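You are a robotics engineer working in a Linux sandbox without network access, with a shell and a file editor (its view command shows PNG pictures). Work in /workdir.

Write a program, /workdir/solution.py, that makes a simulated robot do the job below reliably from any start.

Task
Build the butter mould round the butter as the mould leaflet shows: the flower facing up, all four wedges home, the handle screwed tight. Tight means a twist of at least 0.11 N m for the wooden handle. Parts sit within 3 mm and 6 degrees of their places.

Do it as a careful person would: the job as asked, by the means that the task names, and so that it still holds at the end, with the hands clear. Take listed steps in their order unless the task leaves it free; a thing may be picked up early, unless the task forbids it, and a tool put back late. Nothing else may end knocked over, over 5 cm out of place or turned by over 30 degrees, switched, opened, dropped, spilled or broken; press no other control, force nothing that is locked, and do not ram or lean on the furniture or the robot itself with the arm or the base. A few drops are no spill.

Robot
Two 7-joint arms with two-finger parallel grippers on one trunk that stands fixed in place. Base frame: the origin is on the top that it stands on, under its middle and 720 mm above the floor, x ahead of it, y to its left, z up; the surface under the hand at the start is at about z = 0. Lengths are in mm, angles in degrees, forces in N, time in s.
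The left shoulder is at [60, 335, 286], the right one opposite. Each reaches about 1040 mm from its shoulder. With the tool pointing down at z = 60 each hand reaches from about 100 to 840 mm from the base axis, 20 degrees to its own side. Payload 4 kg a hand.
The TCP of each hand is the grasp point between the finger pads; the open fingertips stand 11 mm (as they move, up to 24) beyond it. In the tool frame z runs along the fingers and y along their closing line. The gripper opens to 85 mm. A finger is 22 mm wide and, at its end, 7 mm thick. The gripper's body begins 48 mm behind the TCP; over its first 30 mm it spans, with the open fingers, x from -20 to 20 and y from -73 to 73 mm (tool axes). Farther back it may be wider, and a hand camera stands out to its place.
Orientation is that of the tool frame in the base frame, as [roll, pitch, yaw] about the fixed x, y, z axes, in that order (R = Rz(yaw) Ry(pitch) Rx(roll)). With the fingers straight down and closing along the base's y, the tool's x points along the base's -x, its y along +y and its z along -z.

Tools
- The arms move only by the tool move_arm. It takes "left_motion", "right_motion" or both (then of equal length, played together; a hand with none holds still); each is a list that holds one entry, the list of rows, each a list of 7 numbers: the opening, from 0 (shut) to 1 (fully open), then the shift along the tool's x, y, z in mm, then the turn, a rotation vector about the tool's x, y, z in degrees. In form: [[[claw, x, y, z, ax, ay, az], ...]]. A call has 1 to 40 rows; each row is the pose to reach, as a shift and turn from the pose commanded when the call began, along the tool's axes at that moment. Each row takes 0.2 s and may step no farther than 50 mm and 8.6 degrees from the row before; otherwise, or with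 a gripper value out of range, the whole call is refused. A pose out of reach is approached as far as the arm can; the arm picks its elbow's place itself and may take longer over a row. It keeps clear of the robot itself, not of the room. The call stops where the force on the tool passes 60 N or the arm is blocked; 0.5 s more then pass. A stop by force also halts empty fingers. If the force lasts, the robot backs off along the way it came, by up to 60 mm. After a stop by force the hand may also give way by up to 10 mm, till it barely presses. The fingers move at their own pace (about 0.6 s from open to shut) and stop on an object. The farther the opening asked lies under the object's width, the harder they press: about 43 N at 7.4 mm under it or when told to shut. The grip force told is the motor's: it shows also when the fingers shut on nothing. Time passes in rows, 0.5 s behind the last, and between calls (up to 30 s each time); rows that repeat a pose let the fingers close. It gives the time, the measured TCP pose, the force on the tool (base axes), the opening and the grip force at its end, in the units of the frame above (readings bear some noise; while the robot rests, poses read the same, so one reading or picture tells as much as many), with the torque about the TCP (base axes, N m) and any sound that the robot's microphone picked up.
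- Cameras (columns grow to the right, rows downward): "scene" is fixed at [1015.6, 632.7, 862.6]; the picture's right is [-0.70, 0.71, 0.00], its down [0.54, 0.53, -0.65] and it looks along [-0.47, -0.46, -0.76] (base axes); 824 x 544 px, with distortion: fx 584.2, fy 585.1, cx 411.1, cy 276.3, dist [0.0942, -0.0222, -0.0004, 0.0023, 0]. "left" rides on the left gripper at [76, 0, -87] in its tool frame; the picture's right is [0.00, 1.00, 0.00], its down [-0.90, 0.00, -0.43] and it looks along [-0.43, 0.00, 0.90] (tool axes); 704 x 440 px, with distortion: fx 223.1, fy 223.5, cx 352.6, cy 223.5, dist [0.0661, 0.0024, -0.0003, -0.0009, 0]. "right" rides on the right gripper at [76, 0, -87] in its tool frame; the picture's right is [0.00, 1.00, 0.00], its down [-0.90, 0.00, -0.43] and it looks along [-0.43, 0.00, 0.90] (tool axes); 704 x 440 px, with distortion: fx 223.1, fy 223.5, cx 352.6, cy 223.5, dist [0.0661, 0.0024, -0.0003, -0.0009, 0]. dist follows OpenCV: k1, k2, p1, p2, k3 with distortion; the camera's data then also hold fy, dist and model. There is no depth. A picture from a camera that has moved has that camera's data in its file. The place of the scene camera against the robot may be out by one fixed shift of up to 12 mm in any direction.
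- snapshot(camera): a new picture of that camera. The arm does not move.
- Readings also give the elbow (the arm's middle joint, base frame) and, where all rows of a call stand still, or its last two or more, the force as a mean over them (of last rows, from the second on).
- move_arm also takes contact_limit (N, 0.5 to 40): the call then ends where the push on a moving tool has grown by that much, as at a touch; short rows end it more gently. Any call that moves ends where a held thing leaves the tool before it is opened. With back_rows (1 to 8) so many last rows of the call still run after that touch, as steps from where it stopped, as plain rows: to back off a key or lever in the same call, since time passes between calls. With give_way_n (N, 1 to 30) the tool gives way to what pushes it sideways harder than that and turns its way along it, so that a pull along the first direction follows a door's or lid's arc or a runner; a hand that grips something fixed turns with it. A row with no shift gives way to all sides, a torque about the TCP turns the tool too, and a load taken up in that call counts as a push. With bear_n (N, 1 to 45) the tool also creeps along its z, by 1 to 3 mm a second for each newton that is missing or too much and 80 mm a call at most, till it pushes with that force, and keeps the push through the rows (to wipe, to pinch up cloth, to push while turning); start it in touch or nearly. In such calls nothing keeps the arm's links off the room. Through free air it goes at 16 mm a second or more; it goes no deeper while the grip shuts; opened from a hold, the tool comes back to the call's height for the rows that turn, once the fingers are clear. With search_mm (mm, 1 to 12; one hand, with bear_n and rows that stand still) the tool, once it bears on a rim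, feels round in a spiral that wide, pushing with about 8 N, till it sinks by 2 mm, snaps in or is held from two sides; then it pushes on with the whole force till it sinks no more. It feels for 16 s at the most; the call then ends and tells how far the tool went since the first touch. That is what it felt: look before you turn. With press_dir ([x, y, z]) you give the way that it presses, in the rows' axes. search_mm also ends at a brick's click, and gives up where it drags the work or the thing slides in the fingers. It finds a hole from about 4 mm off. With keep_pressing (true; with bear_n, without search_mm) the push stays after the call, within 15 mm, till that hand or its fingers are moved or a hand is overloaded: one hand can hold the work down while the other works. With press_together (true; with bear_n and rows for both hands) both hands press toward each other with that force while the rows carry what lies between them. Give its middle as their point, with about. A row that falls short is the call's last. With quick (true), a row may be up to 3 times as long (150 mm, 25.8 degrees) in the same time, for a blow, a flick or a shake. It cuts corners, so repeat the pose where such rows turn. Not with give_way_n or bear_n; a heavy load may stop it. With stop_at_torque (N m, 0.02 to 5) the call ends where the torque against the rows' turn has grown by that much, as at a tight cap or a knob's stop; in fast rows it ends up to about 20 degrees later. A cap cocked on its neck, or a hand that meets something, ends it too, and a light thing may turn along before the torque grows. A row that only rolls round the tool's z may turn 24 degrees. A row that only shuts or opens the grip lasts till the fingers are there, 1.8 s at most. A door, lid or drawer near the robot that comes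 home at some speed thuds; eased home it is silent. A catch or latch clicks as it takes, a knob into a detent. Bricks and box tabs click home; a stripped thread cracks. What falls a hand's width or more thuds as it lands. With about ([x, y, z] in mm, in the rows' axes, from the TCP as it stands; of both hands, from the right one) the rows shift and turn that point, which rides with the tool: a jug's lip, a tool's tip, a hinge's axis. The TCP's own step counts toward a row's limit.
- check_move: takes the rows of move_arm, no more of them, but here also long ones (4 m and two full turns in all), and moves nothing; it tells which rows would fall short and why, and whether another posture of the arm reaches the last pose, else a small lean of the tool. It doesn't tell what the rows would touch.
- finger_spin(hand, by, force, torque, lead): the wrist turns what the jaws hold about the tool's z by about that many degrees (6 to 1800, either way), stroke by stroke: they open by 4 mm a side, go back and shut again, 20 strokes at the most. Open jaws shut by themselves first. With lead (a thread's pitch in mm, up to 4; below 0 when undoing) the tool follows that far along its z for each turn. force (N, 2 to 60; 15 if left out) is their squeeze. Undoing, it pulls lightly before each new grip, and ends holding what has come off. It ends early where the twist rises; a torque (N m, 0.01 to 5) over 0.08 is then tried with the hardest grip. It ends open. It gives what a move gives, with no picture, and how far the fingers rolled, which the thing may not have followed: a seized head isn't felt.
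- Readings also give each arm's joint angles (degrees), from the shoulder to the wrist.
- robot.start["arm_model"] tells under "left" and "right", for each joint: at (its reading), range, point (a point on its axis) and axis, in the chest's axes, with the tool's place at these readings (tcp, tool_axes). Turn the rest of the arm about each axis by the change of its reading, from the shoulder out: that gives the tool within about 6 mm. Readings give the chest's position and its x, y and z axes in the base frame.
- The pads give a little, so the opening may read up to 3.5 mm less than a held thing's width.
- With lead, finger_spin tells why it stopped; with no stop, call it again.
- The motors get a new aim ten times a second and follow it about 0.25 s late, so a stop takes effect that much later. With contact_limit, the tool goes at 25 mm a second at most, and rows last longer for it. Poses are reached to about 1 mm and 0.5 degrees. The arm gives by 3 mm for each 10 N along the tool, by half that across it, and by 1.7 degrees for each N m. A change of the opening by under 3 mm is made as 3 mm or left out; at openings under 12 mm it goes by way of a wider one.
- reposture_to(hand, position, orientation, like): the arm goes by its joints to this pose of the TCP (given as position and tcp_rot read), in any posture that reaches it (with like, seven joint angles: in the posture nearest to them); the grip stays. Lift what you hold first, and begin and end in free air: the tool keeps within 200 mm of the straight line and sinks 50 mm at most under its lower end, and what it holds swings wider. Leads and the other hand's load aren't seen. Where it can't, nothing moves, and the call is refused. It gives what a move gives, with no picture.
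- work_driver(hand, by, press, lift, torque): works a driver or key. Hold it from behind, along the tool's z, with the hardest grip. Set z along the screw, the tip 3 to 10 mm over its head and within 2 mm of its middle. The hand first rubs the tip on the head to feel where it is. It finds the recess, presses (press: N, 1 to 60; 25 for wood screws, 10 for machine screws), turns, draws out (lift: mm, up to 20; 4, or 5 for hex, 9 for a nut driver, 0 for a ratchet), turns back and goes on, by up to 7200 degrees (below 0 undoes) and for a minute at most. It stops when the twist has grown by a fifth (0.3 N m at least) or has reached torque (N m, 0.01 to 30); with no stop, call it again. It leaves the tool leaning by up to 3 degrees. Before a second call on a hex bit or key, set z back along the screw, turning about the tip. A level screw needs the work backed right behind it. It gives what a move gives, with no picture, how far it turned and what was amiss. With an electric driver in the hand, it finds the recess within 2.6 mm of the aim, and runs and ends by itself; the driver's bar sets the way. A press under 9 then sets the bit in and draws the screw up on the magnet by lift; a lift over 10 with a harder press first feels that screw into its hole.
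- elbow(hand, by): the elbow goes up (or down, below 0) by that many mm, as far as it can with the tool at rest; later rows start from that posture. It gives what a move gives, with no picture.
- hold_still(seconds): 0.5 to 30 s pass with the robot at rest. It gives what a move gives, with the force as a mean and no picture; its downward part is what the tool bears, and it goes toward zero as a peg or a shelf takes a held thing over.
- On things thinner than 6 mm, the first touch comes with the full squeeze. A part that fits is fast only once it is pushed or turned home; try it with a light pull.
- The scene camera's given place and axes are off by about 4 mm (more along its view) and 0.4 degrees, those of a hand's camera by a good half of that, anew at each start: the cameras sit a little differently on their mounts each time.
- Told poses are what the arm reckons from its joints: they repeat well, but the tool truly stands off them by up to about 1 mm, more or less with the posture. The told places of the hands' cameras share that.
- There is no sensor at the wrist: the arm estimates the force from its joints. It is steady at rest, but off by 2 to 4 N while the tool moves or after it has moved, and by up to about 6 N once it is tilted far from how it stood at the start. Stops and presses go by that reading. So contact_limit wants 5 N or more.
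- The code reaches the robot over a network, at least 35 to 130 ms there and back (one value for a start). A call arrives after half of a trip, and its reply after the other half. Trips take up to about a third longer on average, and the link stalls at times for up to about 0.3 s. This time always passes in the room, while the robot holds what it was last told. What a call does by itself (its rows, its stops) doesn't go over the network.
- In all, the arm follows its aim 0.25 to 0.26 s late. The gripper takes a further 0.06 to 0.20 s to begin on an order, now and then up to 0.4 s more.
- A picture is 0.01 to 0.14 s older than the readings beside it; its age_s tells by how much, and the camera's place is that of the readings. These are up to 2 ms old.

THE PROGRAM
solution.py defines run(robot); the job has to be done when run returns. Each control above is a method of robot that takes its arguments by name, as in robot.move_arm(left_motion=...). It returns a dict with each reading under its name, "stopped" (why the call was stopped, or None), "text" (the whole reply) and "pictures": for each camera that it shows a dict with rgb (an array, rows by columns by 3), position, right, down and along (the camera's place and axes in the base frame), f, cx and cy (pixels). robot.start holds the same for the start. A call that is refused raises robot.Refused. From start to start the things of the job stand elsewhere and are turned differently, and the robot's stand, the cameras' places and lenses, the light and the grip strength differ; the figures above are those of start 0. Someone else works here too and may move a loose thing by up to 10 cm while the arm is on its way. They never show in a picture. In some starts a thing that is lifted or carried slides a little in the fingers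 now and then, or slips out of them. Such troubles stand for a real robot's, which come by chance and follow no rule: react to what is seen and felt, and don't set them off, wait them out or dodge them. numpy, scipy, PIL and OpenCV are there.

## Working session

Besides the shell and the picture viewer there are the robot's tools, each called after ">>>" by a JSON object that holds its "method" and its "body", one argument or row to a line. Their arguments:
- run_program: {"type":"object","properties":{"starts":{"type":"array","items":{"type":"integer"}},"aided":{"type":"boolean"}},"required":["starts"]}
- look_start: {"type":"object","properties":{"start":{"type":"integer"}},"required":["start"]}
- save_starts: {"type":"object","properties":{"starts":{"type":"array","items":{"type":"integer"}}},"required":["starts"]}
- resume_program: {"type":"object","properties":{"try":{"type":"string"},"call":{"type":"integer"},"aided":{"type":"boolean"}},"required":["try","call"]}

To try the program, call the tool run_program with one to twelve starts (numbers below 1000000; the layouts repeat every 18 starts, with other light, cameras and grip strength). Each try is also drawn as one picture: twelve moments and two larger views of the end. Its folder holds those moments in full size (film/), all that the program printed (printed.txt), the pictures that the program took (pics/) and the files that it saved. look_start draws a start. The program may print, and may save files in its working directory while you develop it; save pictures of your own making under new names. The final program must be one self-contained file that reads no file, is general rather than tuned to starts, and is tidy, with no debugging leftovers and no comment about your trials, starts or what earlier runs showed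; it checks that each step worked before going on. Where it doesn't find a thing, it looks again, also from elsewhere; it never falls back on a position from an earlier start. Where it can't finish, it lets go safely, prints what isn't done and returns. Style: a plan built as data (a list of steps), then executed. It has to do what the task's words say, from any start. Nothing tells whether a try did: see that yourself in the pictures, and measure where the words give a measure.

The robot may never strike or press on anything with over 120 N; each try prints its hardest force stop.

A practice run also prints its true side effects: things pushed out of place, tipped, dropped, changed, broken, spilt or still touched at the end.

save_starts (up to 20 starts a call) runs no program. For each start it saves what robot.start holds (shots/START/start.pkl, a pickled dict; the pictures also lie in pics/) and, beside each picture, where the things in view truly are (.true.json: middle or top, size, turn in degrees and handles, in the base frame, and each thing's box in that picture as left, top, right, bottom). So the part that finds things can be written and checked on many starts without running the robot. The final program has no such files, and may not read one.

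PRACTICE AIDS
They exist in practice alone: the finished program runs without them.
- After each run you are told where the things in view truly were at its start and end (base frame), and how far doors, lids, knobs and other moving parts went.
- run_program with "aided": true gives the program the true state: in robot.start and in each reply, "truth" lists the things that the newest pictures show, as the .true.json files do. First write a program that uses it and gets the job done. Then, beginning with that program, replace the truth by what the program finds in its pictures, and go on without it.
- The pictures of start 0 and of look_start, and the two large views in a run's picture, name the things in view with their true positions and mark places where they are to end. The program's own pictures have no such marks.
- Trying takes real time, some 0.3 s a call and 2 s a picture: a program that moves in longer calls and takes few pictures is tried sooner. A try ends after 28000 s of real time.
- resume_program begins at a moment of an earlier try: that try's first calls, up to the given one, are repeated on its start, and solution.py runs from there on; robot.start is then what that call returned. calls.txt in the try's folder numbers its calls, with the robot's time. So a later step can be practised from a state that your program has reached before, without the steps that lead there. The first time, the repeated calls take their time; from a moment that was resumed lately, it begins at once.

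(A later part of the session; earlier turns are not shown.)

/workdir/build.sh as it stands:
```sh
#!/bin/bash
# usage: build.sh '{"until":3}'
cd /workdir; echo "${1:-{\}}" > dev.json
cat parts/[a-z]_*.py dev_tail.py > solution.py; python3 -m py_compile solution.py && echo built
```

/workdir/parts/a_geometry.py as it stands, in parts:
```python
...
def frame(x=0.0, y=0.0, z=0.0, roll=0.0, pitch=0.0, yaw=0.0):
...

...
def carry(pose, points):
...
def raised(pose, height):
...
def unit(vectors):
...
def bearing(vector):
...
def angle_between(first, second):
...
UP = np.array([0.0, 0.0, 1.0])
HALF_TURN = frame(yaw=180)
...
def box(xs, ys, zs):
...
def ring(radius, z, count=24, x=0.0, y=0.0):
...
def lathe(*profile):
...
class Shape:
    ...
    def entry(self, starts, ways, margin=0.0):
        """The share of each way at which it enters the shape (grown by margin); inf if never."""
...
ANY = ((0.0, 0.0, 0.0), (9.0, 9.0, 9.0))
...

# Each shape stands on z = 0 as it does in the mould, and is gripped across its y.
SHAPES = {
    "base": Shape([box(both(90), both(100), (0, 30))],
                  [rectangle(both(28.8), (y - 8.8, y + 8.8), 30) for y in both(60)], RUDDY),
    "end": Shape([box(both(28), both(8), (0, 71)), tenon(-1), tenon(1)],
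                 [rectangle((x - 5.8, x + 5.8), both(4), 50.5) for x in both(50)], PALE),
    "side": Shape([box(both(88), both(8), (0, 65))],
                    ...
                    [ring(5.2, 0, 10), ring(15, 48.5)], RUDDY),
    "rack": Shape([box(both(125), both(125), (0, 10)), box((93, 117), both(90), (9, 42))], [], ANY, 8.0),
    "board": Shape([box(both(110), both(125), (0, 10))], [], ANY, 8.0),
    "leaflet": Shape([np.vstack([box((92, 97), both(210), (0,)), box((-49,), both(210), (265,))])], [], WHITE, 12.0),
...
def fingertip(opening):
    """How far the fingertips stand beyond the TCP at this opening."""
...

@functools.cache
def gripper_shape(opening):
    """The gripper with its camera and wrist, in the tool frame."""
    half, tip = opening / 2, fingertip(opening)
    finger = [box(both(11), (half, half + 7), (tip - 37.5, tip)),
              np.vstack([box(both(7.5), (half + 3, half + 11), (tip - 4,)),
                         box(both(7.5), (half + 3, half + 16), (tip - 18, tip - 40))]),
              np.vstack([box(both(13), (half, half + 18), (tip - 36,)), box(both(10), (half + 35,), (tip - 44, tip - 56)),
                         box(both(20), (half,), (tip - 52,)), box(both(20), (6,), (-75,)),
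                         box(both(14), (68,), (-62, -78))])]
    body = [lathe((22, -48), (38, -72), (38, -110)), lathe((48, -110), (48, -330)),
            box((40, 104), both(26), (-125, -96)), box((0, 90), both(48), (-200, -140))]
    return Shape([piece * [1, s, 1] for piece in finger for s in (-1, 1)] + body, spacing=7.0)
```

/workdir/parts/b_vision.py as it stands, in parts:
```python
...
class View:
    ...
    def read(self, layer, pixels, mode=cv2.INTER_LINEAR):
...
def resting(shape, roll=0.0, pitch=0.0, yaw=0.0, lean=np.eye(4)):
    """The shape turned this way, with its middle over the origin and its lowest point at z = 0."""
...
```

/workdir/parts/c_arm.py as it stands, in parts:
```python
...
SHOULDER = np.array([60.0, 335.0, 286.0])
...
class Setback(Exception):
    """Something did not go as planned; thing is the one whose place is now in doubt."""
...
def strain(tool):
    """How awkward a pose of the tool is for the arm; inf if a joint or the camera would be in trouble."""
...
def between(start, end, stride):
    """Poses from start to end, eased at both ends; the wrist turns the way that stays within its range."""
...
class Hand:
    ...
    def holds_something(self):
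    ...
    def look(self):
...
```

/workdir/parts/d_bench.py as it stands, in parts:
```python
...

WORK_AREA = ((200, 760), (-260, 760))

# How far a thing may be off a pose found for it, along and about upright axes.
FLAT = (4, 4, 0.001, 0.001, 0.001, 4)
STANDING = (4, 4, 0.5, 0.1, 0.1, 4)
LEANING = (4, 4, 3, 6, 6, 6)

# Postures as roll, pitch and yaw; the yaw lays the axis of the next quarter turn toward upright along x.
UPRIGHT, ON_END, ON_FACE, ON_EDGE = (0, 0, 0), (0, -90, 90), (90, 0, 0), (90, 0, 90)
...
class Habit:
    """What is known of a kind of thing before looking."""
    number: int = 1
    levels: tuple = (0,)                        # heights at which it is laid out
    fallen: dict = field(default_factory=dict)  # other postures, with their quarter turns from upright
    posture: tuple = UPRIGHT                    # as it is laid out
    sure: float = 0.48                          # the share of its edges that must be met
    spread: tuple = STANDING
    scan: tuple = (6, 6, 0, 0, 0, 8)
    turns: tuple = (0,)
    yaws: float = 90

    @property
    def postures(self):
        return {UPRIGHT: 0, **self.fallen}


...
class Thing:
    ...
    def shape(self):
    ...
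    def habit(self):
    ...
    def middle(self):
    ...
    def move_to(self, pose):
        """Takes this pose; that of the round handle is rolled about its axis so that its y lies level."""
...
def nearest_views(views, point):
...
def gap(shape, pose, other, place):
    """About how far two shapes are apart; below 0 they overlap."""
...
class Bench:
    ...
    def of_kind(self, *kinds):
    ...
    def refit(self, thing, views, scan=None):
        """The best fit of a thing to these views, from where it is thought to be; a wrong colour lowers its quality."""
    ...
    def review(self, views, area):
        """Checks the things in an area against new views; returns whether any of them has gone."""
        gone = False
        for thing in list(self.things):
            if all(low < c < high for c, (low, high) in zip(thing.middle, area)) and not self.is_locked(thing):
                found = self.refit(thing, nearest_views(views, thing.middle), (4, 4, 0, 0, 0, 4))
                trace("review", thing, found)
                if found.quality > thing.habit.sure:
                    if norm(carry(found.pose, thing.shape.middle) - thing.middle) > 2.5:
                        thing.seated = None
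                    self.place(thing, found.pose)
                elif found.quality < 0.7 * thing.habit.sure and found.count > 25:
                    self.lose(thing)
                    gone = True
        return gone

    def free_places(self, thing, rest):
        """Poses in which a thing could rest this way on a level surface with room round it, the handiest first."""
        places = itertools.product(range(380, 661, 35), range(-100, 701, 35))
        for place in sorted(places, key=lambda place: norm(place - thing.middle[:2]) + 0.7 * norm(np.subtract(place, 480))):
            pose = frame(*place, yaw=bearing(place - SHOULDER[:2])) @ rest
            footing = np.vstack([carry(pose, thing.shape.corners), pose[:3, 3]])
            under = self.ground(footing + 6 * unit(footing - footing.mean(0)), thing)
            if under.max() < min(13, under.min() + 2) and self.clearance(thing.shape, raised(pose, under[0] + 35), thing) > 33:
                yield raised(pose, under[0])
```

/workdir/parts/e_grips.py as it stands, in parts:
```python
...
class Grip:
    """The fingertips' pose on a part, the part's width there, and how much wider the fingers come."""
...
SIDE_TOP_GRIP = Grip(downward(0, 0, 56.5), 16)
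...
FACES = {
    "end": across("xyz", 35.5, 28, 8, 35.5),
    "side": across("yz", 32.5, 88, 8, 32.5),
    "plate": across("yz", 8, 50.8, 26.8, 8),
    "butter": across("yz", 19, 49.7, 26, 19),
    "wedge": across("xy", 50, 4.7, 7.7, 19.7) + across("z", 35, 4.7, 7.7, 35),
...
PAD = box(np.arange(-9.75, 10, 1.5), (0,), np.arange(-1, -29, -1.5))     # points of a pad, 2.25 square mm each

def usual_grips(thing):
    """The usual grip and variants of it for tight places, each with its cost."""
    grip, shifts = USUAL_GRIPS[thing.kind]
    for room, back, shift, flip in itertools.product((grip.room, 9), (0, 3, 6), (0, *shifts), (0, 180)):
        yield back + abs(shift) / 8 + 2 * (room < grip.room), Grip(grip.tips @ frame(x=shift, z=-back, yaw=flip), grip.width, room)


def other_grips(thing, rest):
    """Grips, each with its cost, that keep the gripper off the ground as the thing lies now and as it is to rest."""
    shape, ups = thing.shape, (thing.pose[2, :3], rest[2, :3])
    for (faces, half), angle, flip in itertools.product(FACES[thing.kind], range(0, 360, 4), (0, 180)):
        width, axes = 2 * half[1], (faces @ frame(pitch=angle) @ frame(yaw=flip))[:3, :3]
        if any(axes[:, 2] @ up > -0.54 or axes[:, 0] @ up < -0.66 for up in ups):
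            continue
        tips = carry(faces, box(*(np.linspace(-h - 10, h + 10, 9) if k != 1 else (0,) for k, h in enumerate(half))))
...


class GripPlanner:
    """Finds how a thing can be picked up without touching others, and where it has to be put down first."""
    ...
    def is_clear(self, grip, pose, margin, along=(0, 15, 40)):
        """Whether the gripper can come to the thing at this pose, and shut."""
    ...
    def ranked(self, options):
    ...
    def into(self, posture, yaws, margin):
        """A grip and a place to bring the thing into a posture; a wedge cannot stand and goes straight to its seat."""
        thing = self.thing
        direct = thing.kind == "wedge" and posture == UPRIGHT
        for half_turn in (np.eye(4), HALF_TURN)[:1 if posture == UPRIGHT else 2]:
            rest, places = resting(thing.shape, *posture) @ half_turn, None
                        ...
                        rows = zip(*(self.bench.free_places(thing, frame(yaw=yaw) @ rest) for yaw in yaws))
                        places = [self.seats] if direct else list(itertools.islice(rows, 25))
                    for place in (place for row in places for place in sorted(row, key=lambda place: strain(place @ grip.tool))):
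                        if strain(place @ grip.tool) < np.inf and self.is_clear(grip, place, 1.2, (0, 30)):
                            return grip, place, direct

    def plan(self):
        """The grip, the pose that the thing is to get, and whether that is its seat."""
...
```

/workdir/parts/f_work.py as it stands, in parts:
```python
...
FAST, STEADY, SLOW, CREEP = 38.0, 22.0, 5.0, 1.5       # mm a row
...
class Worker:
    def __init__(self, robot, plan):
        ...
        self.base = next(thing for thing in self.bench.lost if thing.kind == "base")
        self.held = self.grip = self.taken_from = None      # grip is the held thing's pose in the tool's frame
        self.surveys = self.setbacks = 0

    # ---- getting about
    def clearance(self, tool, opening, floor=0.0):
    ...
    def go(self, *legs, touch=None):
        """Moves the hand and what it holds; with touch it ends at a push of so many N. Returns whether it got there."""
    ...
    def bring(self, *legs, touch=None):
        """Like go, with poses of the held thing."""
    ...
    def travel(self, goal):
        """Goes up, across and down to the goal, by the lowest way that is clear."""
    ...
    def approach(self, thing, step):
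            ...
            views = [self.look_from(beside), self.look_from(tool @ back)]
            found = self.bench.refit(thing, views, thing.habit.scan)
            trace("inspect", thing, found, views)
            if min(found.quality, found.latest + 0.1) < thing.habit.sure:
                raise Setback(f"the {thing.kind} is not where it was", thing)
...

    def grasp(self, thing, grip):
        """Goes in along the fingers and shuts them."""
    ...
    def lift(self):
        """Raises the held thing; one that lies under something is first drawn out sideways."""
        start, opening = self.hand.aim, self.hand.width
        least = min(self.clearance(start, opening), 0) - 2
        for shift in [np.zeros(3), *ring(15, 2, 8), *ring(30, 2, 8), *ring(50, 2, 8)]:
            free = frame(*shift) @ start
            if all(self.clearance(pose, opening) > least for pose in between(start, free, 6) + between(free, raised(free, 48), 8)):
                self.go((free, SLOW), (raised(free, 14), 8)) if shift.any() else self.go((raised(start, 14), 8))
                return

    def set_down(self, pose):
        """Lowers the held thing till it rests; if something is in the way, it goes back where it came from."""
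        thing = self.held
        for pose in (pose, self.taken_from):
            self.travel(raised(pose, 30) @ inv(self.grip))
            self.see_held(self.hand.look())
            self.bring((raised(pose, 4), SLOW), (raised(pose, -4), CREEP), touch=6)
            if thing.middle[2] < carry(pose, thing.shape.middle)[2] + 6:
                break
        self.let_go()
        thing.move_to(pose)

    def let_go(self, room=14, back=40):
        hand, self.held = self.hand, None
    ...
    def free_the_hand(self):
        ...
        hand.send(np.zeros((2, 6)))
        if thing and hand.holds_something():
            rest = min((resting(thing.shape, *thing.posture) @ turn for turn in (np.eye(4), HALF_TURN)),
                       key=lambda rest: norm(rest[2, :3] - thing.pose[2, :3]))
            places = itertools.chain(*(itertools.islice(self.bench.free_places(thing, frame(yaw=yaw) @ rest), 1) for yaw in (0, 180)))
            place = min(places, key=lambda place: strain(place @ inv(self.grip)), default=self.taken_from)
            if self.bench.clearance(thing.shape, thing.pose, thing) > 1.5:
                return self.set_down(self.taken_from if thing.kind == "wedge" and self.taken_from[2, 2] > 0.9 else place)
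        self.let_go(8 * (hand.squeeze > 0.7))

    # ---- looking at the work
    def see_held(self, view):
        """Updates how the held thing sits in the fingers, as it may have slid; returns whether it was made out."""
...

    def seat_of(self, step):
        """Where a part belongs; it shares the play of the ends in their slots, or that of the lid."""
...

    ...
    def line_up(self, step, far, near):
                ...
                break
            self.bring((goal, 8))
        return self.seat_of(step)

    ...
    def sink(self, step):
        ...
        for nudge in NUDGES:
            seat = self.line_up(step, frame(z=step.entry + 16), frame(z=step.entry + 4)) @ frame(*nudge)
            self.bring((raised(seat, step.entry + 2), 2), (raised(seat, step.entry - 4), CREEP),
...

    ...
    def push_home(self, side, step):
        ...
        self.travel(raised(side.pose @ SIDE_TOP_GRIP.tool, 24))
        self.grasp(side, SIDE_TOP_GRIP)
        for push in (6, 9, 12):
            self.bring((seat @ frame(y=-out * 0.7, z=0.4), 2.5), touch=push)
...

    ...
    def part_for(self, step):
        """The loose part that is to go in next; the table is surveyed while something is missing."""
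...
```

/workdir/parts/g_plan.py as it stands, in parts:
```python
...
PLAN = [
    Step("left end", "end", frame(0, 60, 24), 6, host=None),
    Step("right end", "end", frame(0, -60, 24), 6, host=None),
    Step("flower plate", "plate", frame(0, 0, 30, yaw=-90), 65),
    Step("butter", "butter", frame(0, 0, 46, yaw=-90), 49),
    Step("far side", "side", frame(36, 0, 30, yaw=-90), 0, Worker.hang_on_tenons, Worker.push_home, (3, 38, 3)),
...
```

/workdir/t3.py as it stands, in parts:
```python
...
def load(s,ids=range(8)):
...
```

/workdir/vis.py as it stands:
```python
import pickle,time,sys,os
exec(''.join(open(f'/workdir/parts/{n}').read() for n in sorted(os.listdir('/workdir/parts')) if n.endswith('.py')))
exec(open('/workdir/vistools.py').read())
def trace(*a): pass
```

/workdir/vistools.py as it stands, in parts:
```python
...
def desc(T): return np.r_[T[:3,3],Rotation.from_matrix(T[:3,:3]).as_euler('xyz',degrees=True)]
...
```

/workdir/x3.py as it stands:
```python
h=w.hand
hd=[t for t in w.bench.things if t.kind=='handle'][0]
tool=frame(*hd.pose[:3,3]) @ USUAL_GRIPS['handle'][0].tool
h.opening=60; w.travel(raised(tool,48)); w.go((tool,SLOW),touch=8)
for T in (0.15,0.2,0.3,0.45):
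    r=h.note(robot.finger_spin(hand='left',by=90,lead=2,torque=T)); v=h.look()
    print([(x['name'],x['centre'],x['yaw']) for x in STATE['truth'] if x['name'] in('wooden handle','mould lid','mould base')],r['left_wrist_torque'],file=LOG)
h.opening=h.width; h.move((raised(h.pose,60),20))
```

```bash
cd /workdir; python3 - <<'EOF'
def sub(p,*pairs):
    s=open(p).read()
    for a,b in pairs:
        assert a in s,(p,a); s=s.replace(a,b)
    open(p,'w').write(s)
open('ed.py','w').write('''def sub(p,*pairs):
    p={'a':'parts/a_geometry.py','b':'parts/b_vision.py','c':'parts/c_arm.py','d':'parts/d_bench.py','e':'parts/e_grips.py','f':'parts/f_work.py','g':'parts/g_plan.py'}.get(p,p)
    s=open(p).read()
    for a,b in pairs:
        assert a in s,(p,a); s=s.replace(a,b)
    open(p,'w').write(s)
''')
from ed import sub
sub('a',('''lathe((22, -48), (38, -72), (38, -110)), lathe((48, -110), (48, -330)),''','''lathe((22, -48), (41, -70), (41, -100)), lathe((57, -97), (57, -330)),'''),
 ('''(9, 42))], [], ANY, 8.0),''','''(9, 42))],
                  [ring(6, 42, 8, x, y) for x, y in RAIL_HOLES], ANY, 8.0),'''),
 ('''# Each shape stands on z = 0''','''RAIL_HOLES = [(105, y) for y in (-69, -23, 23, 69)]

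# Each shape stands on z = 0'''))
sub('d',('''    scan: tuple = (6, 6, 0, 0, 0, 8)''','''    scan: tuple = (6, 6, 0, 0, 0, 8)             # how far a first guess may be off'''),
 ('''self.refit(thing, nearest_views(views, thing.middle), (4, 4, 0, 0, 0, 4))''','''self.refit(thing, nearest_views(views, thing.middle), SHOVE)'''),
 ('''LEANING = (4, 4, 3, 6, 6, 6)
''','''LEANING = (4, 4, 3, 6, 6, 6)
SHOVE = (13, 13, 0, 0, 0, 12)
'''),
 ('''        places = itertools.product(range(380, 661, 35), range(-100, 701, 35))
        for place in sorted(places, key=lambda place: norm(place - thing.middle[:2]) + 0.7 * norm(np.subtract(place, 480))):
''','''        if thing.kind == "wedge" and rest[2, 2] > 0.9:
            yield from self.free_holes(thing, rest)
            return
        places = itertools.product(range(380, 661, 35), range(-100, 701, 35))
        for place in sorted(places, key=lambda place: 0.5 * norm(place - thing.middle[:2]) + norm(np.subtract(place, HANDY_SPOT))):
'''),
 ('''    def free_places(self, thing, rest):''','''    def free_holes(self, wedge, rest):
        """A wedge stands only in a hole of the rail."""
        for rack, hole in itertools.product(self.of_kind("rack"), RAIL_HOLES[::-1]):
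            place = carry(rack.pose, np.array([*hole, 12]))
            pose = frame(*place, yaw=bearing(place - SHOULDER)) @ rest
            if self.clearance(wedge.shape, pose, wedge, rack) > 15:
                yield pose

    def free_places(self, thing, rest):'''),
 ('''WORK_AREA = ((200, 760), (-260, 760))
''','''WORK_AREA = ((200, 760), (-260, 760))
HANDY_SPOT = (490, 530)
'''))
sub('e',('''        """A grip and a place to bring the thing into a posture; a wedge cannot stand and goes straight to its seat."""
        thing = self.thing
        direct = thing.kind == "wedge" and posture == UPRIGHT
''','''        """A grip and a place to bring the thing into a posture."""
        thing = self.thing
'''),
 ('''places = [self.seats] if direct else list(itertools.islice(rows, 25))''','''places = list(itertools.islice(rows, 25))'''),
 ('''return grip, place, direct''','''return grip, place, False'''))
sub('f',('''            found = self.bench.refit(thing, views, thing.habit.scan)
            trace("inspect", thing, found, views)
            if min(found.quality, found.latest + 0.1) < thing.habit.sure:''','''            found = self.bench.refit(thing, views, SHOVE)
            trace("inspect", thing, found, views)
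            if found.quality + found.latest < 0.95:'''),
 ('''        """Raises the held thing; one that lies under something is first drawn out sideways."""
        start, opening = self.hand.aim, self.hand.width
        least = min(self.clearance(start, opening), 0) - 2
        for shift in [np.zeros(3), *ring(15, 2, 8), *ring(30, 2, 8), *ring(50, 2, 8)]:
            free = frame(*shift) @ start
            if all(self.clearance(pose, opening) > least for pose in between(start, free, 6) + between(free, raised(free, 48), 8)):
                self.go((free, SLOW), (raised(free, 14), 8)) if shift.any() else self.go((raised(start, 14), 8))
                return
''','''        """Raises the held thing; one that has fallen under something is first drawn out sideways."""
        start, opening = self.hand.aim, self.hand.width
        least = min(self.clearance(start, opening), 0) - 2

        def is_open(free):
            return all(self.clearance(pose, opening) > least for pose in between(start, free, 6) + between(free, raised(free, 48), 8))

        if self.held.posture != self.held.habit.posture and not is_open(start):
            ways = (frame(*shift) @ start for reach in (15, 30, 50) for shift in ring(reach, 2, 8))
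            self.go((next(filter(is_open, ways), start), SLOW))
        self.go((raised(self.hand.aim, 14), 8))
'''),
 ('''        for pose in (pose, self.taken_from):
            self.travel(raised(pose, 30) @ inv(self.grip))
            self.see_held(self.hand.look())
            self.bring((raised(pose, 4), SLOW), (raised(pose, -4), CREEP), touch=6)
            if thing.middle[2] < carry(pose, thing.shape.middle)[2] + 6:
                break
''','''        for pose in (pose, self.taken_from):
            self.travel(raised(pose, 42) @ inv(self.grip))
            view, depth = self.hand.look(), 0
            self.see_held(view)
            if thing.kind == "wedge" and pose[2, 2] > 0.9:
                pose, depth = self.see_rack(view) @ pose, 30
            self.bring((raised(pose, depth + 4), SLOW), (raised(pose, depth - 4), CREEP), (raised(pose, -4), 3), touch=6)
            if thing.middle[2] < carry(pose, thing.shape.middle)[2] + 6 + depth / 2:
                break
'''),
 ('''        if thing and hand.holds_something():
''','''        if thing and hand.holds_something() and self.taken_from is not None:
'''),
 ('''            place = min(places, key=lambda place: strain(place @ inv(self.grip)), default=self.taken_from)
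            if self.bench.clearance(thing.shape, thing.pose, thing) > 1.5:
                return self.set_down(self.taken_from if thing.kind == "wedge" and self.taken_from[2, 2] > 0.9 else place)
        self.let_go(8 * (hand.squeeze > 0.7))
''','''            self.set_down(min(places, key=lambda place: strain(place @ inv(self.grip)), default=self.taken_from))
        else:
            self.let_go(8 * (hand.squeeze > 0.7))
'''),
 ('''itertools.islice(self.bench.free_places(thing, frame(yaw=yaw) @ rest), 1) for yaw in (0, 180)))''','''itertools.islice(self.bench.free_places(thing, frame(yaw=yaw) @ rest), 1)
                                       for yaw in (0, 90, 180, 270)))'''),
 ('''    def seat_of(self, step):''','''    def see_rack(self, view):
        """Updates the place of the rack; returns how it has moved."""
        rack, = self.bench.of_kind("rack")
        before, found = rack.pose, self.bench.refit(rack, [view], (4, 4, 0, 0, 0, 2))
        trace("rack", rack, found, [view])
        rack.pose = found.pose if found.quality > rack.habit.sure else before
        return rack.pose @ inv(before)

    def seat_of(self, step):'''),
 ('''            self.bring((goal, 8))
''','''            self.bring((goal, SLOW), touch=8)
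'''),
 ('''frame(z=step.entry + 16), frame(z=step.entry + 4)''','''frame(z=step.entry + 28), frame(z=step.entry + 4)'''),
 ('''        self.grasp(side, SIDE_TOP_GRIP)
''','''        self.taken_from = None
        self.grasp(side, SIDE_TOP_GRIP)
'''))
EOF
cat > t12.py <<'EOF'
# planner: fallen parts lying in the open, with the mould built up to that step
exec(open('vis.py').read())
def trace(tag,*a):
    if tag=='grip': print(f' [{a[0].posture} m={a[1]:.1f} o={a[3]:.0f} lean {angle_between(a[2][:3,2],-UP):.0f}>{angle_between(a[5][:3,2],-UP):.0f} to {a[4][:3,3].round()} {time.process_time()-t0:.0f}s]',end='',flush=True)
s=int(sys.argv[1]); rng=np.random.default_rng(s)
class R: start=pickle.load(open(f'shots/{s}/start.pkl','rb'))
w=Worker(R,PLAN); b=w.bench; b.things=[Thing(k,p) for k,p in pickle.load(open(f'v/things{s}.pkl','rb'))]; b.lost=[]; w.base,=b.of_kind('base')
for i,step in enumerate(PLAN):
    th=w.part_for(step)
    if str(i) in sys.argv[2:]:
        for posture in th.habit.fallen:
            P=list(b.free_places(th,frame(yaw=rng.uniform(0,360))@resting(th.shape,*posture)))
            th.move_to(P[rng.integers(len(P))]); print(step.kind,th.middle.round(),end='')
            for _ in range(5):
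                t0=time.process_time()
                try: g,place,seat=GripPlanner(b,th,w.seat_of(step)).plan()
                except Setback as e: print(' FAIL',round(time.process_time()-t0),end=''); break
                th.move_to(place)
                if seat: break
            print()
    th.pose=w.seat_of(step); th.seated=step
EOF
(timeout 560 python3 t12.py 0 0 2 3 6 > v/o1.txt 2>&1 &  timeout 560 python3 t12.py 1 4 8 10 11 > v/o2.txt 2>&1; wait); cat v/o1.txt v/o2.txt
```

```text
Traceback (most recent call last):
  File "/workdir/t12.py", line 13, in <module>
    th.move_to(P[rng.integers(len(P))]); print(step.kind,th.middle.round(),end='')
                 ~~~~~~~~~~~~^^^^^^^^
  File "numpy/random/_generator.pyx", line 677, in numpy.random._generator.Generator.integers
  File "numpy/random/_bounded_integers.pyx", line 1334, in numpy.random._bounded_integers._rand_int64
ValueError: high <= 0
side [660. 670.  88.] [(0, -90, 90) m=2.0 o=36 lean 2>2 to [537. 697.  88.] 7s] [(0, -90, 90) m=2.0 o=36 lean 54>36 to [660. 670.   0.] 1s] [(0, 0, 0) m=2.0 o=42 lean 0>0 to [536. 200.  30.] 0s]
side [450. -65.  18.] [(90, 0, 90) m=2.0 o=85 lean 52>38 to [516. 469.  98.] 2s] [(0, -90, 90) m=2.0 o=36 lean 2>2 to [402. 525.  98.] 4s] [(0, -90, 90) m=2.0 o=36 lean 54>36 to [660. 670.   0.] 2s] [(0, 0, 0) m=2.0 o=42 lean 0>0 to [536. 200.  30.] 0s]
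wedge [485. 390.  15.] [(0, -90, 90) m=2.0 o=85 lean 2>2 to [478. 459.  15.] 4s] [(0, -90, 90) m=2.0 o=85 lean 2>2 to [478. 459.  15.] 5s] [(0, -90, 90) m=2.0 o=85 lean 2>2 to [478. 459.  15.] 5s] [(0, -90, 90) m=2.0 o=85 lean 2>2 to [478. 459.  15.] 4s] [(0, -90, 90) m=2.0 o=85 lean 2>2 to [478. 459.  15.] 5s]
wedge [590. 670.   8.] [(90, 0, 0) m=2.0 o=29 lean 2>2 to [575. 641.   8.] 1s] [(90, 0, 0) m=2.0 o=85 lean 0>0 to [575. 641.   8.] 1s] [(90, 0, 0) m=2.0 o=85 lean 0>0 to [575. 641.   8.] 1s] [(90, 0, 0) m=2.0 o=85 lean 0>0 to [575. 641.   8.] 1s] [(90, 0, 0) m=2.0 o=85 lean 0>0 to [575. 641.   8.] 1s]
lid [520. 670.  51.] [(0, -90, 90) m=2.0 o=74 lean 38>52 to [485. 495.  10.] 2s] [(0, 0, 0) m=2.0 o=50 lean 0>0 to [500. 200.  84.] 0s]
lid [520.   5.  37.] [(90, 0, 0) m=2.0 o=35 lean 4>4 to [494. 511.  37.] 8s] [(90, 0, 0) m=2.0 o=46 lean 34>56 to [485. 495.  10.] 2s] [(0, 0, 0) m=2.0 o=50 lean 0>0 to [500. 200.  84.] 0s]
lid [ 485. -100.   26.] [(130, 0, 0) m=2.0 o=35 lean 41>8 to [477. 515.  37.] 2s] [(90, 0, 0) m=2.0 o=46 lean 50>40 to [485. 495.  10.] 2s] [(0, 0, 0) m=2.0 o=50 lean 0>0 to [500. 200.  84.] 0s]
lid [555. -30.  30.] [(180, 31, 90) m=2.0 o=74 lean 29>30 to [477. 515.  61.] 2s] [(0, -90, 90) m=2.0 o=74 lean 50>40 to [485. 495.  10.] 2s] [(0, 0, 0) m=2.0 o=50 lean 0>0 to [500. 200.  84.] 0s]
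handle [625. 670.  17.] [(0, 86, 90) m=2.0 o=56 lean 47>40 to [485. 530.  10.] 1s] [(0, 0, 0) m=2.0 o=60 lean 0>0 to [500. 200. 112.] 0s]
```

```bash
cd /workdir; cat > t13.py <<'EOF'
exec(open('vis.py').read())
s=1
class R: start=pickle.load(open(f'shots/{s}/start.pkl','rb'))
w=Worker(R,PLAN); b=w.bench; b.things=[Thing(k,p) for k,p in pickle.load(open(f'v/things{s}.pkl','rb'))]; b.lost=[]; w.base,=b.of_kind('base')
th=b.of_kind('end')[0]
for po in th.habit.fallen: print(po,len(list(b.free_places(th,resting(th.shape,*po)))))
for step in PLAN[:8]:
    th=w.part_for(step); th.pose=w.seat_of(step); th.seated=step
th=w.part_for(PLAN[8]); th.pose=frame(480,460,10,yaw=0)@resting(th.shape,*ON_END)
rest=resting(th.shape); G=GripPlanner(b,th,w.seat_of(PLAN[8]))
O=list(other_grips(th,rest)); print(len(O)); Rk=G.ranked(O); print(len(Rk), sum(G.is_clear(g,th.pose,2) for g in Rk[:100]))
H=[list(b.free_places(th,frame(yaw=y)@rest)) for y in (0,90,180,270)]; print([len(h) for h in H])
for g in Rk[:100:20]: print(g.width,desc(g.tips).round(),[(round(strain(h[0]@g.tool),1),G.is_clear(g,h[0],1.2,(0,30))) for h in H])
EOF
python3 t13.py
```

```text
(90, 0, 0) 0
(180, 0, 0) 6
92
92 0
[3, 3, 3, 3]
15.4 [  3.   0.  30. 180. -56. 180.] [(inf, False), (np.float64(4.4), False), (inf, False), (np.float64(4.4), False)]
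15.4 [  3.   0.  37. 180. -56. 180.] [(inf, False), (np.float64(4.4), False), (inf, False), (np.float64(4.4), False)]
15.4 [  6.   0.  33. 180.  36.   0.] [(inf, False), (np.float64(2.3), False), (inf, False), (np.float64(2.3), False)]
15.4 [  3.   0.  52. 180. -56. 180.] [(inf, True), (np.float64(4.4), False), (inf, True), (np.float64(4.4), True)]
15.4 [  5.   0.  51. 180.  40.   0.] [(inf, True), (np.float64(2.7), False), (inf, True), (np.float64(2.7), True)]
```

```bash
cd /workdir; python3 - <<'EOF'
from ed import sub
sub('d',('''        for place in sorted(places, key=lambda place: 0.5 * norm(place - thing.middle[:2]) + norm(np.subtract(place, HANDY_SPOT))):
''','''        places = sorted(places, key=lambda place: 0.5 * norm(place - thing.middle[:2]) + norm(np.subtract(place, HANDY_SPOT)))
        for room, place in itertools.product((33, 12), places):
'''),('''raised(pose, under[0] + 35), thing) > 33:''','''raised(pose, under[0] + room + 2), thing) > room:'''))
sub('e',('for margin in (2.0, 0.3, -1.5):','for margin in (1.4, 0.3, -1.5):'),
 ('''cost = (lever + 25) / np.sqrt(touching.sum()) + norm(centre + UP * 10) / 10''','''cost = (lever + 25) / np.sqrt(touching.sum()) + norm(centre + UP * 10) / 10 + 3 * (width > 68)'''))
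EOF
(timeout 560 python3 t12.py 0 0 2 3 6 > v/o1.txt 2>&1 &  timeout 560 python3 t12.py 1 4 8 10 11 > v/o2.txt 2>&1; wait); cat v/o1.txt v/o2.txt
```

```text
end [380. 670.   8.] [(90, 0, 0) m=1.4 o=76 lean 54>36 to [415. 670.   0.] 2s] [(0, 0, 0) m=1.4 o=42 lean 0>0 to [500. 261.  24.] 0s]
end [380. 670.  36.] [(180, 0, 0) m=1.4 o=76 lean 36>54 to [406. 645.   8.] 3s] [(90, 0, 0) m=1.4 o=76 lean 2>2 to [406. 645.   8.] 4s] [(90, 0, 0) m=1.4 o=76 lean 2>2 to [406. 645.   8.] 4s] [(90, 0, 0) m=1.4 o=76 lean 2>2 to [406. 645.   8.] 4s] [(90, 0, 0) m=1.4 o=76 lean 2>2 to [406. 645.   8.] 4s]
plate [660. 670.  51.] [(0, -90, 90) m=1.4 o=36 lean 2>2 to [551. 677.  51.] 2s] [(0, -90, 90) m=1.4 o=74 lean 50>40 to [590. 670.   0.] 2s] [(0, 0, 0) m=1.4 o=76 lean 0>0 to [500. 201.  30.] 0s]
plate [660. 145.  27.] [(90, 0, 90) m=1.4 o=36 lean 52>38 to [407. 423.  61.] 1s] [(0, -90, 90) m=1.4 o=36 lean 2>2 to [450. 363.  61.] 3s] [(0, -90, 90) m=1.4 o=74 lean 38>52 to [450. 670.   0.] 2s] [(0, 0, 0) m=1.4 o=76 lean 0>0 to [500. 201.  30.] 0s]
plate [ 450. -100.   18.] [(180, 0, 90) m=1.4 o=74 lean 52>38 to [485. 363.  61.] 2s] [(0, -90, 90) m=1.4 o=74 lean 38>52 to [450. 670.   0.] 2s] [(0, 0, 0) m=1.4 o=76 lean 0>0 to [500. 201.  30.] 0s]
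butter [380. 670.  50.] [(0, -90, 90) m=1.4 o=58 lean 2>2 to [428. 656.  50.] 4s] [(0, -90, 90) m=1.4 o=58 lean 2>2 to [428. 656.  50.] 3s] [(0, -90, 90) m=1.4 o=58 lean 2>2 to [428. 656.  50.] 3s] [(0, -90, 90) m=1.4 o=58 lean 2>2 to [428. 656.  50.] 3s] [(0, -90, 90) m=1.4 o=58 lean 2>2 to [428. 656.  50.] 3s]
butter [415. 495.  36.] [(90, 0, 90) m=1.4 o=58 lean 40>50 to [431. 421.  60.] 2s] [(0, -90, 90) m=1.4 o=72 lean 2>2 to [454. 406.  60.] 3s] [(0, -90, 90) m=1.4 o=72 lean 50>40 to [450. 425.  10.] 3s] [(0, 0, 0) m=1.4 o=74 lean 0>0 to [500. 201.  46.] 0s]
wedge [660.  75.   5.] [(0, -90, 90) m=1.4 o=35 lean 34>56 to [609. 396.  12.] 2s] [(0, 0, 0) m=1.4 o=32 lean 0>0 to [550. 261.  44.] 0s]
wedge [450. 635.   8.] [(90, 0, 0) m=1.4 o=29 lean 50>40 to [609. 396.  12.] 1s] [(0, 0, 0) m=1.4 o=32 lean 0>0 to [550. 261.  44.] 0s]
side [555. 670.  88.] [(0, -90, 90) m=1.4 o=36 lean 2>2 to [537. 697.  88.] 10s] [(0, -90, 90) m=1.4 o=36 lean 54>36 to [660. 215.   0.] 2s] [(0, 0, 0) m=1.4 o=42 lean 0>0 to [536. 200.  30.] 0s]
side [450. -65.  18.] [(90, 0, 90) m=1.4 o=85 lean 52>38 to [516. 469.  98.] 1s] [(0, -90, 90) m=1.4 o=36 lean 2>2 to [402. 525.  98.] 4s] [(0, -90, 90) m=1.4 o=36 lean 54>36 to [660. 215.   0.] 2s] [(0, 0, 0) m=1.4 o=42 lean 0>0 to [536. 200.  30.] 0s]
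wedge [450.   5.  15.] [(0, -90, 90) m=1.4 o=35 lean 54>36 to [616. 489.  12.] 4s] [(0, 0, 0) m=1.4 o=32 lean 0>0 to [450. 260.  44.] 0s]
wedge [590. -30.  18.] [(90, 0, 0) m=1.4 o=29 lean 2>2 to [478. 459.  18.] 2s] [(90, 0, 0) m=1.4 o=29 lean 2>2 to [478. 459.  18.] 6s] [(90, 0, 0) m=1.4 o=29 lean 2>2 to [478. 459.  18.] 6s] [(90, 0, 0) m=1.4 o=29 lean 2>2 to [478. 459.  18.] 6s] [(90, 0, 0) m=1.4 o=29 lean 2>2 to [478. 459.  18.] 6s]
lid [660. 110.  51.] [(0, -90, 90) m=1.4 o=74 lean 34>56 to [520. 460.  10.] 3s] [(0, 0, 0) m=1.4 o=50 lean 0>0 to [500. 200.  84.] 0s]
lid [520. 530.  37.] [(90, 0, 0) m=1.4 o=46 lean 50>40 to [485. 495.  10.] 2s] [(0, 0, 0) m=1.4 o=50 lean 0>0 to [500. 200.  84.] 0s]
lid [485. -65.  26.] [(130, 0, 0) m=1.4 o=35 lean 41>8 to [477. 515.  37.] 2s] [(90, 0, 0) m=1.4 o=46 lean 50>40 to [485. 495.  10.] 3s] [(0, 0, 0) m=1.4 o=50 lean 0>0 to [500. 200.  84.] 0s]
lid [660. 215.  20.] [(180, 31, 90) m=1.4 o=74 lean 29>30 to [477. 515.  61.] 1s] [(0, -90, 90) m=1.4 o=74 lean 50>40 to [485. 495.  10.] 2s] [(0, 0, 0) m=1.4 o=50 lean 0>0 to [500. 200.  84.] 0s]
handle [450. 530.  27.] [(0, 86, 90) m=1.4 o=56 lean 47>40 to [485. 530.  10.] 1s] [(0, 0, 0) m=1.4 o=60 lean 0>0 to [500. 200. 112.] 0s]
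```

```bash
cd /workdir; python3 - <<'EOF'
from ed import sub
s=open('parts/e_grips.py').read()
i=s.index("def other_grips"); 
s=s[:i]+'''@functools.cache
def other_grips(kind, *ups):
    """Grips, each with its cost, that keep the gripper off the ground with these directions of the part pointing up."""
    shape, ups, grips = SHAPES[kind], unit(np.array(ups)), []
    for (faces, half), angle, flip in itertools.product(FACES[kind], range(0, 360, 4), (0, 180)):
        width, axes = 2 * half[1], (faces @ frame(pitch=angle) @ frame(yaw=flip))[:3, :3]
        if (ups @ axes[:, 2]).max() > -0.54 or (ups @ axes[:, 0]).min() < -0.66:
            continue
        tips = carry(faces, box(*(np.linspace(-h - 10, h + 10, 9) if k != 1 else (0,) for k, h in enumerate(half))))
        gripper = (gripper_shape(round(width)).corners - UP * fingertip(width)) @ axes.T
        for up in ups:
            lack = (shape.corners @ up).min() + 1.5 - (gripper @ up).min() - tips @ up
            tips = tips + np.outer(lack.clip(0) / (axes[:, 2] @ up), axes[:, 2])
        for tip in tips[np.unique((tips / 3).round(), axis=0, return_index=True)[1]]:
            touching = (abs(carry(inv(faces), tip + PAD @ axes.T)[:, ::2]) < half[::2]).all(1)
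            if touching.sum() >= 19:
                centre, pose = PAD[touching].mean(0), frame(*tip)
                pose[:3, :3] = axes
                lever = norm(carry(inv(pose), shape.middle)[::2] - centre[::2])
                cost = ((lever + 25) / np.sqrt(touching.sum()) + norm(centre + UP * 10) / 10
                        + (angle_between(-axes[:, 2], ups[-1]) / 30) ** 2 + 3 * (width > 68))
                grips += [(cost, Grip(pose, width, 20)), (cost + 1, Grip(pose, width, 8))]
    return grips


class GripPlanner:
    """Finds how a thing can be picked up without touching others, and where it has to be put down first."""

    def __init__(self, bench, thing, seat):
        self.bench, self.thing, self.seats = bench, thing, (seat, seat @ HALF_TURN)
        self.free_places = functools.cache(lambda posture, turn: list(itertools.islice(
            bench.free_places(thing, resting(thing.shape, *posture) @ frame(yaw=turn)), 120)))

    def is_clear(self, grip, pose, margin, along=(0, 20, 50)):
        """Whether the gripper can come to the thing at this pose, and shut."""
        thing = self.thing
        for back, opening in ((0, grip.width), *((back, grip.opening) for back in along)):
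            gripper, tool = gripper_shape(round(opening)), pose @ grip.tool @ frame(z=-back)
            _, ys, zs = carry(tool, gripper.corners).T
            if (zs.min() < min(margin, 0.5) or ys.min() < -300 or ys.max() > 820
                    or opening > grip.width and gap(gripper, tool, thing.shape, pose) < 1
                    or self.bench.clearance(gripper, tool, thing) < margin):
                return False
        return True

    def possible(self, options, pose, margin):
        """Those of the grips that can take the thing at this pose, the best first."""
        costs = sorted(((cost + strain(pose @ grip.tool), grip) for cost, grip in options), key=lambda entry: entry[0])
        return (grip for cost, grip in costs[:2500] if cost < np.inf and self.is_clear(grip, pose, margin))

    def carry_to(self, places, pose, margin):
        """A grip that takes the thing from its pose to one of the places, which differ only in spot and heading."""
        options = other_grips(self.thing.kind, *(tuple(p[2, :3].round(2)) for p in (pose, places[0]))) if places else ()
        for grip in itertools.islice(self.possible(options, pose, margin), 60):
            costs = [strain(place @ grip.tool) + rank / 30 for rank, place in enumerate(places)]
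            for rank in np.argsort(costs):
                if costs[rank] < np.inf and self.is_clear(grip, places[rank], 1.2, (0, 30)):
                    return grip, places[rank], False

    def advance(self, pose, margin):
        """A way to take the thing from this pose to its seat, or a quarter turn nearer to upright."""
        turns, now = self.thing.habit.postures, Thing(self.thing.kind, pose).posture
        if pose[2, 2] > 0.9:
            for grip in self.possible(usual_grips(self.thing.kind), pose, margin):
                return grip, min(self.seats, key=lambda seat: strain(seat @ grip.tool)), True
        for posture, turn in itertools.product(turns, (0, 180)):
            if turns[posture] < turns[now] and (found := self.carry_to(self.free_places(posture, turn), pose, margin)):
                return found

    def make_room(self, pose, margin):
        """A way to put the thing, lying as it does, where it can be taken further."""
        places = max((self.free_places(self.thing.posture, turn) for turn in (0, 180)),
                     key=lambda places: places[0][2, :3] @ pose[2, :3] if places else -1)
        return self.carry_to(list(itertools.islice((place for place in places if self.advance(place, 1.4)), 5)), pose, margin)

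    def plan(self):
        """The grip, the pose that the thing is to get, and whether that is its seat."""
        for margin, way in itertools.product((1.4, 0.3, -1.5), (self.advance, self.make_room)):
            if found := way(self.thing.pose, margin):
                trace("grip", self.thing, margin, self.thing.pose @ found[0].tool, found[0].opening, found[1], found[1] @ found[0].tool)
                return found
        raise Setback(f"the {self.thing.kind} cannot be gripped where it lies", self.thing)
'''
open('parts/e_grips.py','w').write(s)
sub('e',('''def usual_grips(thing):''','''def usual_grips(kind):'''),('USUAL_GRIPS[thing.kind]','USUAL_GRIPS[kind]'))
sub('d',('''        for rack, hole in itertools.product(self.of_kind("rack"), RAIL_HOLES[::-1]):''','''        for rack, hole, yaw in itertools.product(self.of_kind("rack"), RAIL_HOLES[::-1], range(0, 360, 30)):'''),
('''yaw=bearing(place - SHOULDER)) @ rest''','''yaw=yaw) @ rest'''),
('''        for room, place in itertools.product((33, 12), places):
            pose = frame(*place, yaw=bearing(place - SHOULDER[:2])) @ rest''','''        for room, place, yaw in itertools.product((33, 12), places, (0, 180, 90, 270)):
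            pose = frame(*place, yaw=yaw + bearing(place - SHOULDER[:2])) @ rest'''))
s=open('parts/f_work.py').read()
i=s.index("            places = itertools.chain(*(itertools.islice"); j=s.index("            self.set_down(min(places")
s=s[:i]+"            places = itertools.islice(self.bench.free_places(thing, rest), 12)\n"+s[j:]
open('parts/f_work.py','w').write(s)
EOF
(timeout 570 python3 t12.py 0 0 2 3 6 > v/o1.txt 2>&1 &  timeout 570 python3 t12.py 1 4 8 10 11 > v/o2.txt 2>&1; wait); cat v/o1.txt v/o2.txt
```

```text
end [415. 670.   8.] [(90, 0, 0) m=1.4 o=76 lean 54>36 to [415. 670.   0.] 2s] [(0, 0, 0) m=1.4 o=42 lean 0>0 to [500. 261.  24.] 0s]
end [660. 670.  36.] [(180, 0, 0) m=1.4 o=36 lean 0>0 to [555. 670.  71.] 18s] [(180, 0, 0) m=1.4 o=76 lean 52>38 to [575. 641.   8.] 8s] [(90, 0, 0) m=1.4 o=76 lean 6>6 to [643. 701.   8.] 36s] [(90, 0, 0) m=1.4 o=76 lean 38>52 to [415. 670.   0.] 3s] [(0, 0, 0) m=1.4 o=42 lean 0>0 to [500. 261.  24.] 0s]
plate [660. 215.  51.] [(0, -90, 90) m=1.4 o=74 lean 50>40 to [660. 250.   0.] 2s] [(0, 0, 0) m=1.4 o=76 lean 0>0 to [500. 201.  30.] 0s]
plate [660. 180.  27.] [(90, 0, 90) m=1.4 o=36 lean 36>54 to [407. 423.  61.] 8s] [(0, -90, 90) m=1.4 o=36 lean 2>2 to [450. 347.  61.] 11s] [(0, -90, 90) m=1.4 o=74 lean 50>40 to [450. 670.   0.] 2s] [(0, 0, 0) m=1.4 o=76 lean 0>0 to [500. 201.  30.] 0s]
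plate [ 450. -100.   18.] [(180, 0, 90) m=1.4 o=74 lean 52>38 to [485. 363.  61.] 6s] [(0, -90, 90) m=1.4 o=74 lean 34>56 to [380. 670.   0.] 3s] [(0, 0, 0) m=1.4 o=76 lean 0>0 to [500. 201.  30.] 0s]
butter [660. 635.  50.] [(0, -90, 90) m=1.4 o=58 lean 2>2 to [515. 478.  60.] 14s] [(0, -90, 90) m=1.4 o=72 lean 50>40 to [520. 425.  10.] 3s] [(0, 0, 0) m=1.4 o=74 lean 0>0 to [500. 201.  46.] 0s]
butter [485. 460.  36.] [(90, 0, 90) m=1.4 o=58 lean 0>0 to [466. 421.  36.] 19s] [(90, 0, 90) m=1.4 o=58 lean 40>50 to [466. 421.  60.] 8s] [(0, -90, 90) m=1.4 o=72 lean 2>2 to [515. 478.  60.] 13s] [(0, -90, 90) m=1.4 o=72 lean 50>40 to [520. 425.  10.] 3s] [(0, 0, 0) m=1.4 o=74 lean 0>0 to [500. 201.  46.] 0s]
wedge [380.  40.   5.] [(0, -90, 90) m=1.4 o=35 lean 2>2 to [492. 391.  15.] 51s] [(0, -90, 90) m=1.4 o=35 lean 54>36 to [609. 396.  12.] 5s] [(0, 0, 0) m=1.4 o=32 lean 0>0 to [550. 261.  44.] 0s]
wedge [660. 530.   8.] [(90, 0, 0) m=1.4 o=29 lean 2>2 to [527. 391.  18.] 62s] [(90, 0, 0) m=1.4 o=29 lean 34>56 to [609. 396.  12.] 2s] [(0, 0, 0) m=1.4 o=32 lean 0>0 to [550. 261.  44.] 0s]
side [660. 180.  88.] [(0, -90, 90) m=1.4 o=36 lean 54>36 to [660. 215.   0.] 2s] [(0, 0, 0) m=1.4 o=42 lean 0>0 to [536. 200.  30.] 0s]
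side [450. -65.  18.] [(90, 0, 90) m=1.4 o=85 lean 52>38 to [454. 451.  98.] 5s] [(0, -90, 90) m=1.4 o=36 lean 2>2 to [402. 525.  98.] 12s] [(0, -90, 90) m=1.4 o=36 lean 54>36 to [660. 215.   0.] 2s] [(0, 0, 0) m=1.4 o=42 lean 0>0 to [536. 200.  30.] 0s]
wedge [555. -30.  15.] [(0, -90, 90) m=1.4 o=35 lean 2>2 to [492. 391.  15.] 63s] [(0, -90, 90) m=1.4 o=35 lean 54>36 to [616. 489.  12.] 9s] [(0, 0, 0) m=1.4 o=32 lean 0>0 to [450. 260.  44.] 0s]
wedge [590. -30.  18.] [(90, 0, 0) m=1.4 o=29 lean 2>2 to [492. 391.  18.] 59s] [(90, 0, 0) m=1.4 o=29 lean 34>56 to [616. 489.  12.] 6s] [(0, 0, 0) m=1.4 o=32 lean 0>0 to [450. 260.  44.] 0s]
lid [520.   5.  61.] [(0, -90, 90) m=1.4 o=74 lean 2>2 to [494. 511.  61.] 12s] [(0, -90, 90) m=1.4 o=74 lean 38>52 to [485. 495.  10.] 2s] [(0, 0, 0) m=1.4 o=50 lean 0>0 to [500. 200.  84.] 0s]
lid [520. 495.  37.] [(90, 0, 0) m=1.4 o=46 lean 50>40 to [485. 495.  10.] 2s] [(0, 0, 0) m=1.4 o=50 lean 0>0 to [500. 200.  84.] 0s]
lid [590. -30.  26.] FAIL 131
lid [380. 670.  20.] [(180, 31, 90) m=1.4 o=74 lean 29>30 to [500. 522.  61.] 6s] [(0, -90, 90) m=1.4 o=74 lean 2>2 to [494. 511.  61.] 10s] [(0, -90, 90) m=1.4 o=74 lean 38>52 to [485. 495.  10.] 2s] [(0, 0, 0) m=1.4 o=50 lean 0>0 to [500. 200.  84.] 0s]
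handle [520. 495.  27.] [(0, 86, 90) m=1.4 o=56 lean 37>56 to [485. 530.  10.] 1s] [(0, 0, 0) m=1.4 o=60 lean 0>0 to [500. 200. 112.] 0s]
```

```bash
cd /workdir; sed -i 's/^exec(open(.\/workdir\/vistools.py.).read())/import warnings; warnings.simplefilter("ignore")\n&/' dev_tail.py; ./build.sh '{"extra":"/workdir/x3.py","patience":3}'
```

```text
built
```

>>> {"method": "run_program", "body": {
  "starts": [1],
  "aided": true
}}

```text
start 1: the program ran to its end; ended at 505 s after 285 calls; force stops 0; side effects: none; picture: runs/016_start1/film.png
truly, at the start (base frame, mm): mould end middle [484.0, -59.0, 46.0], turned -175.0 degrees; mould side middle [604.0, -50.0, 43.0], turned 95.0 degrees; mould end middle [424.0, -64.0, 46.0], turned -175.0 degrees; mould side middle [544.0, -54.0, 43.0], turned 95.0 degrees; locking wedge middle [615.0, 396.0, 47.0], turned 90.0 degrees; locking wedge middle [615.0, 442.0, 47.0], turned 90.0 degrees; locking wedge middle [615.0, 488.0, 47.0], turned 90.0 degrees; locking wedge middle [615.0, 534.0, 47.0], turned 90.0 degrees; flower plate middle [650.0, 277.0, 8.0], turned 70.0 degrees; cold butter block middle [518.0, 465.0, 29.0], turned 180.0 degrees; mould lid middle [518.0, 550.0, 32.0], turned 180.0 degrees; wooden handle middle [473.0, 610.0, 17.0], turned -104.0 degrees; mould leaflet middle [245.0, 237.0, 133.0], turned 92.0 degrees; butter board middle [510.0, 465.0, 21.0], turned 90.0 degrees; mould wall board middle [519.0, -56.0, 5.0], turned 95.0 degrees; mould base middle [500.0, 200.0, 15.0], turned 90.0 degrees
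truly, at the end (base frame, mm): mould end middle [501.0, 260.0, 60.0], turned -90.0 degrees; mould side middle [465.0, 200.0, 63.0], turned 90.0 degrees; mould end middle [501.0, 140.0, 60.0], turned -90.0 degrees; mould side middle [537.0, 200.0, 63.0], turned 90.0 degrees; locking wedge middle [551.0, 260.0, 80.0], turned 90.0 degrees; locking wedge middle [550.0, 139.0, 80.0], turned 91.0 degrees; locking wedge middle [451.0, 260.0, 80.0], turned 90.0 degrees; locking wedge middle [451.0, 139.0, 80.0], turned 91.0 degrees; mould lid middle [500.0, 200.0, 105.0], turned 90.0 degrees; wooden handle middle [505.0, 440.0, 36.0], turned 129.0 degrees; butter board middle [510.0, 465.0, 21.0], turned 90.0 degrees; mould base middle [500.0, 200.0, 15.0], turned 90.0 degrees; mould leaflet middle [250.0, 242.0, 133.0], turned 91.0 degrees; bottled plums jar middle [564.0, 920.0, 283.0], turned -12.0 degrees
Setback: the arm was stopped in row 30 (left hand): the arm was blocked (upper arm on something outside); the commanded pose is now the measured one.
Setback: the arm was stopped in row 2 (left hand): the arm was blocked (upper arm on something outside); the commanded pose is now the measured one.
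Setback: the arm was stopped in row 1 (left hand): the arm was blocked (upper arm on something outside); the commanded pose is now the measured one.
Setback: the arm was stopped in row 2 (left hand): the arm was blocked (upper arm on something outside); the commanded pose is now the measured one.
n travel
    if self.go(*((pose, STEADY if self.held else FAST) for pose in stops)):
       ~~~~~~~^^^^^^^^^^^^^^^^^^^^^^^^^^^^^^^^^^^^^^^^^^^^^^^^^^^^^^^^^^^^
  File "solution.py", line 1103, in go
    raise Setback(f"the {thing.kind} has slipped", thing)
<run_path>.Setback: the handle has slipped

cpu 81 calls 285
```

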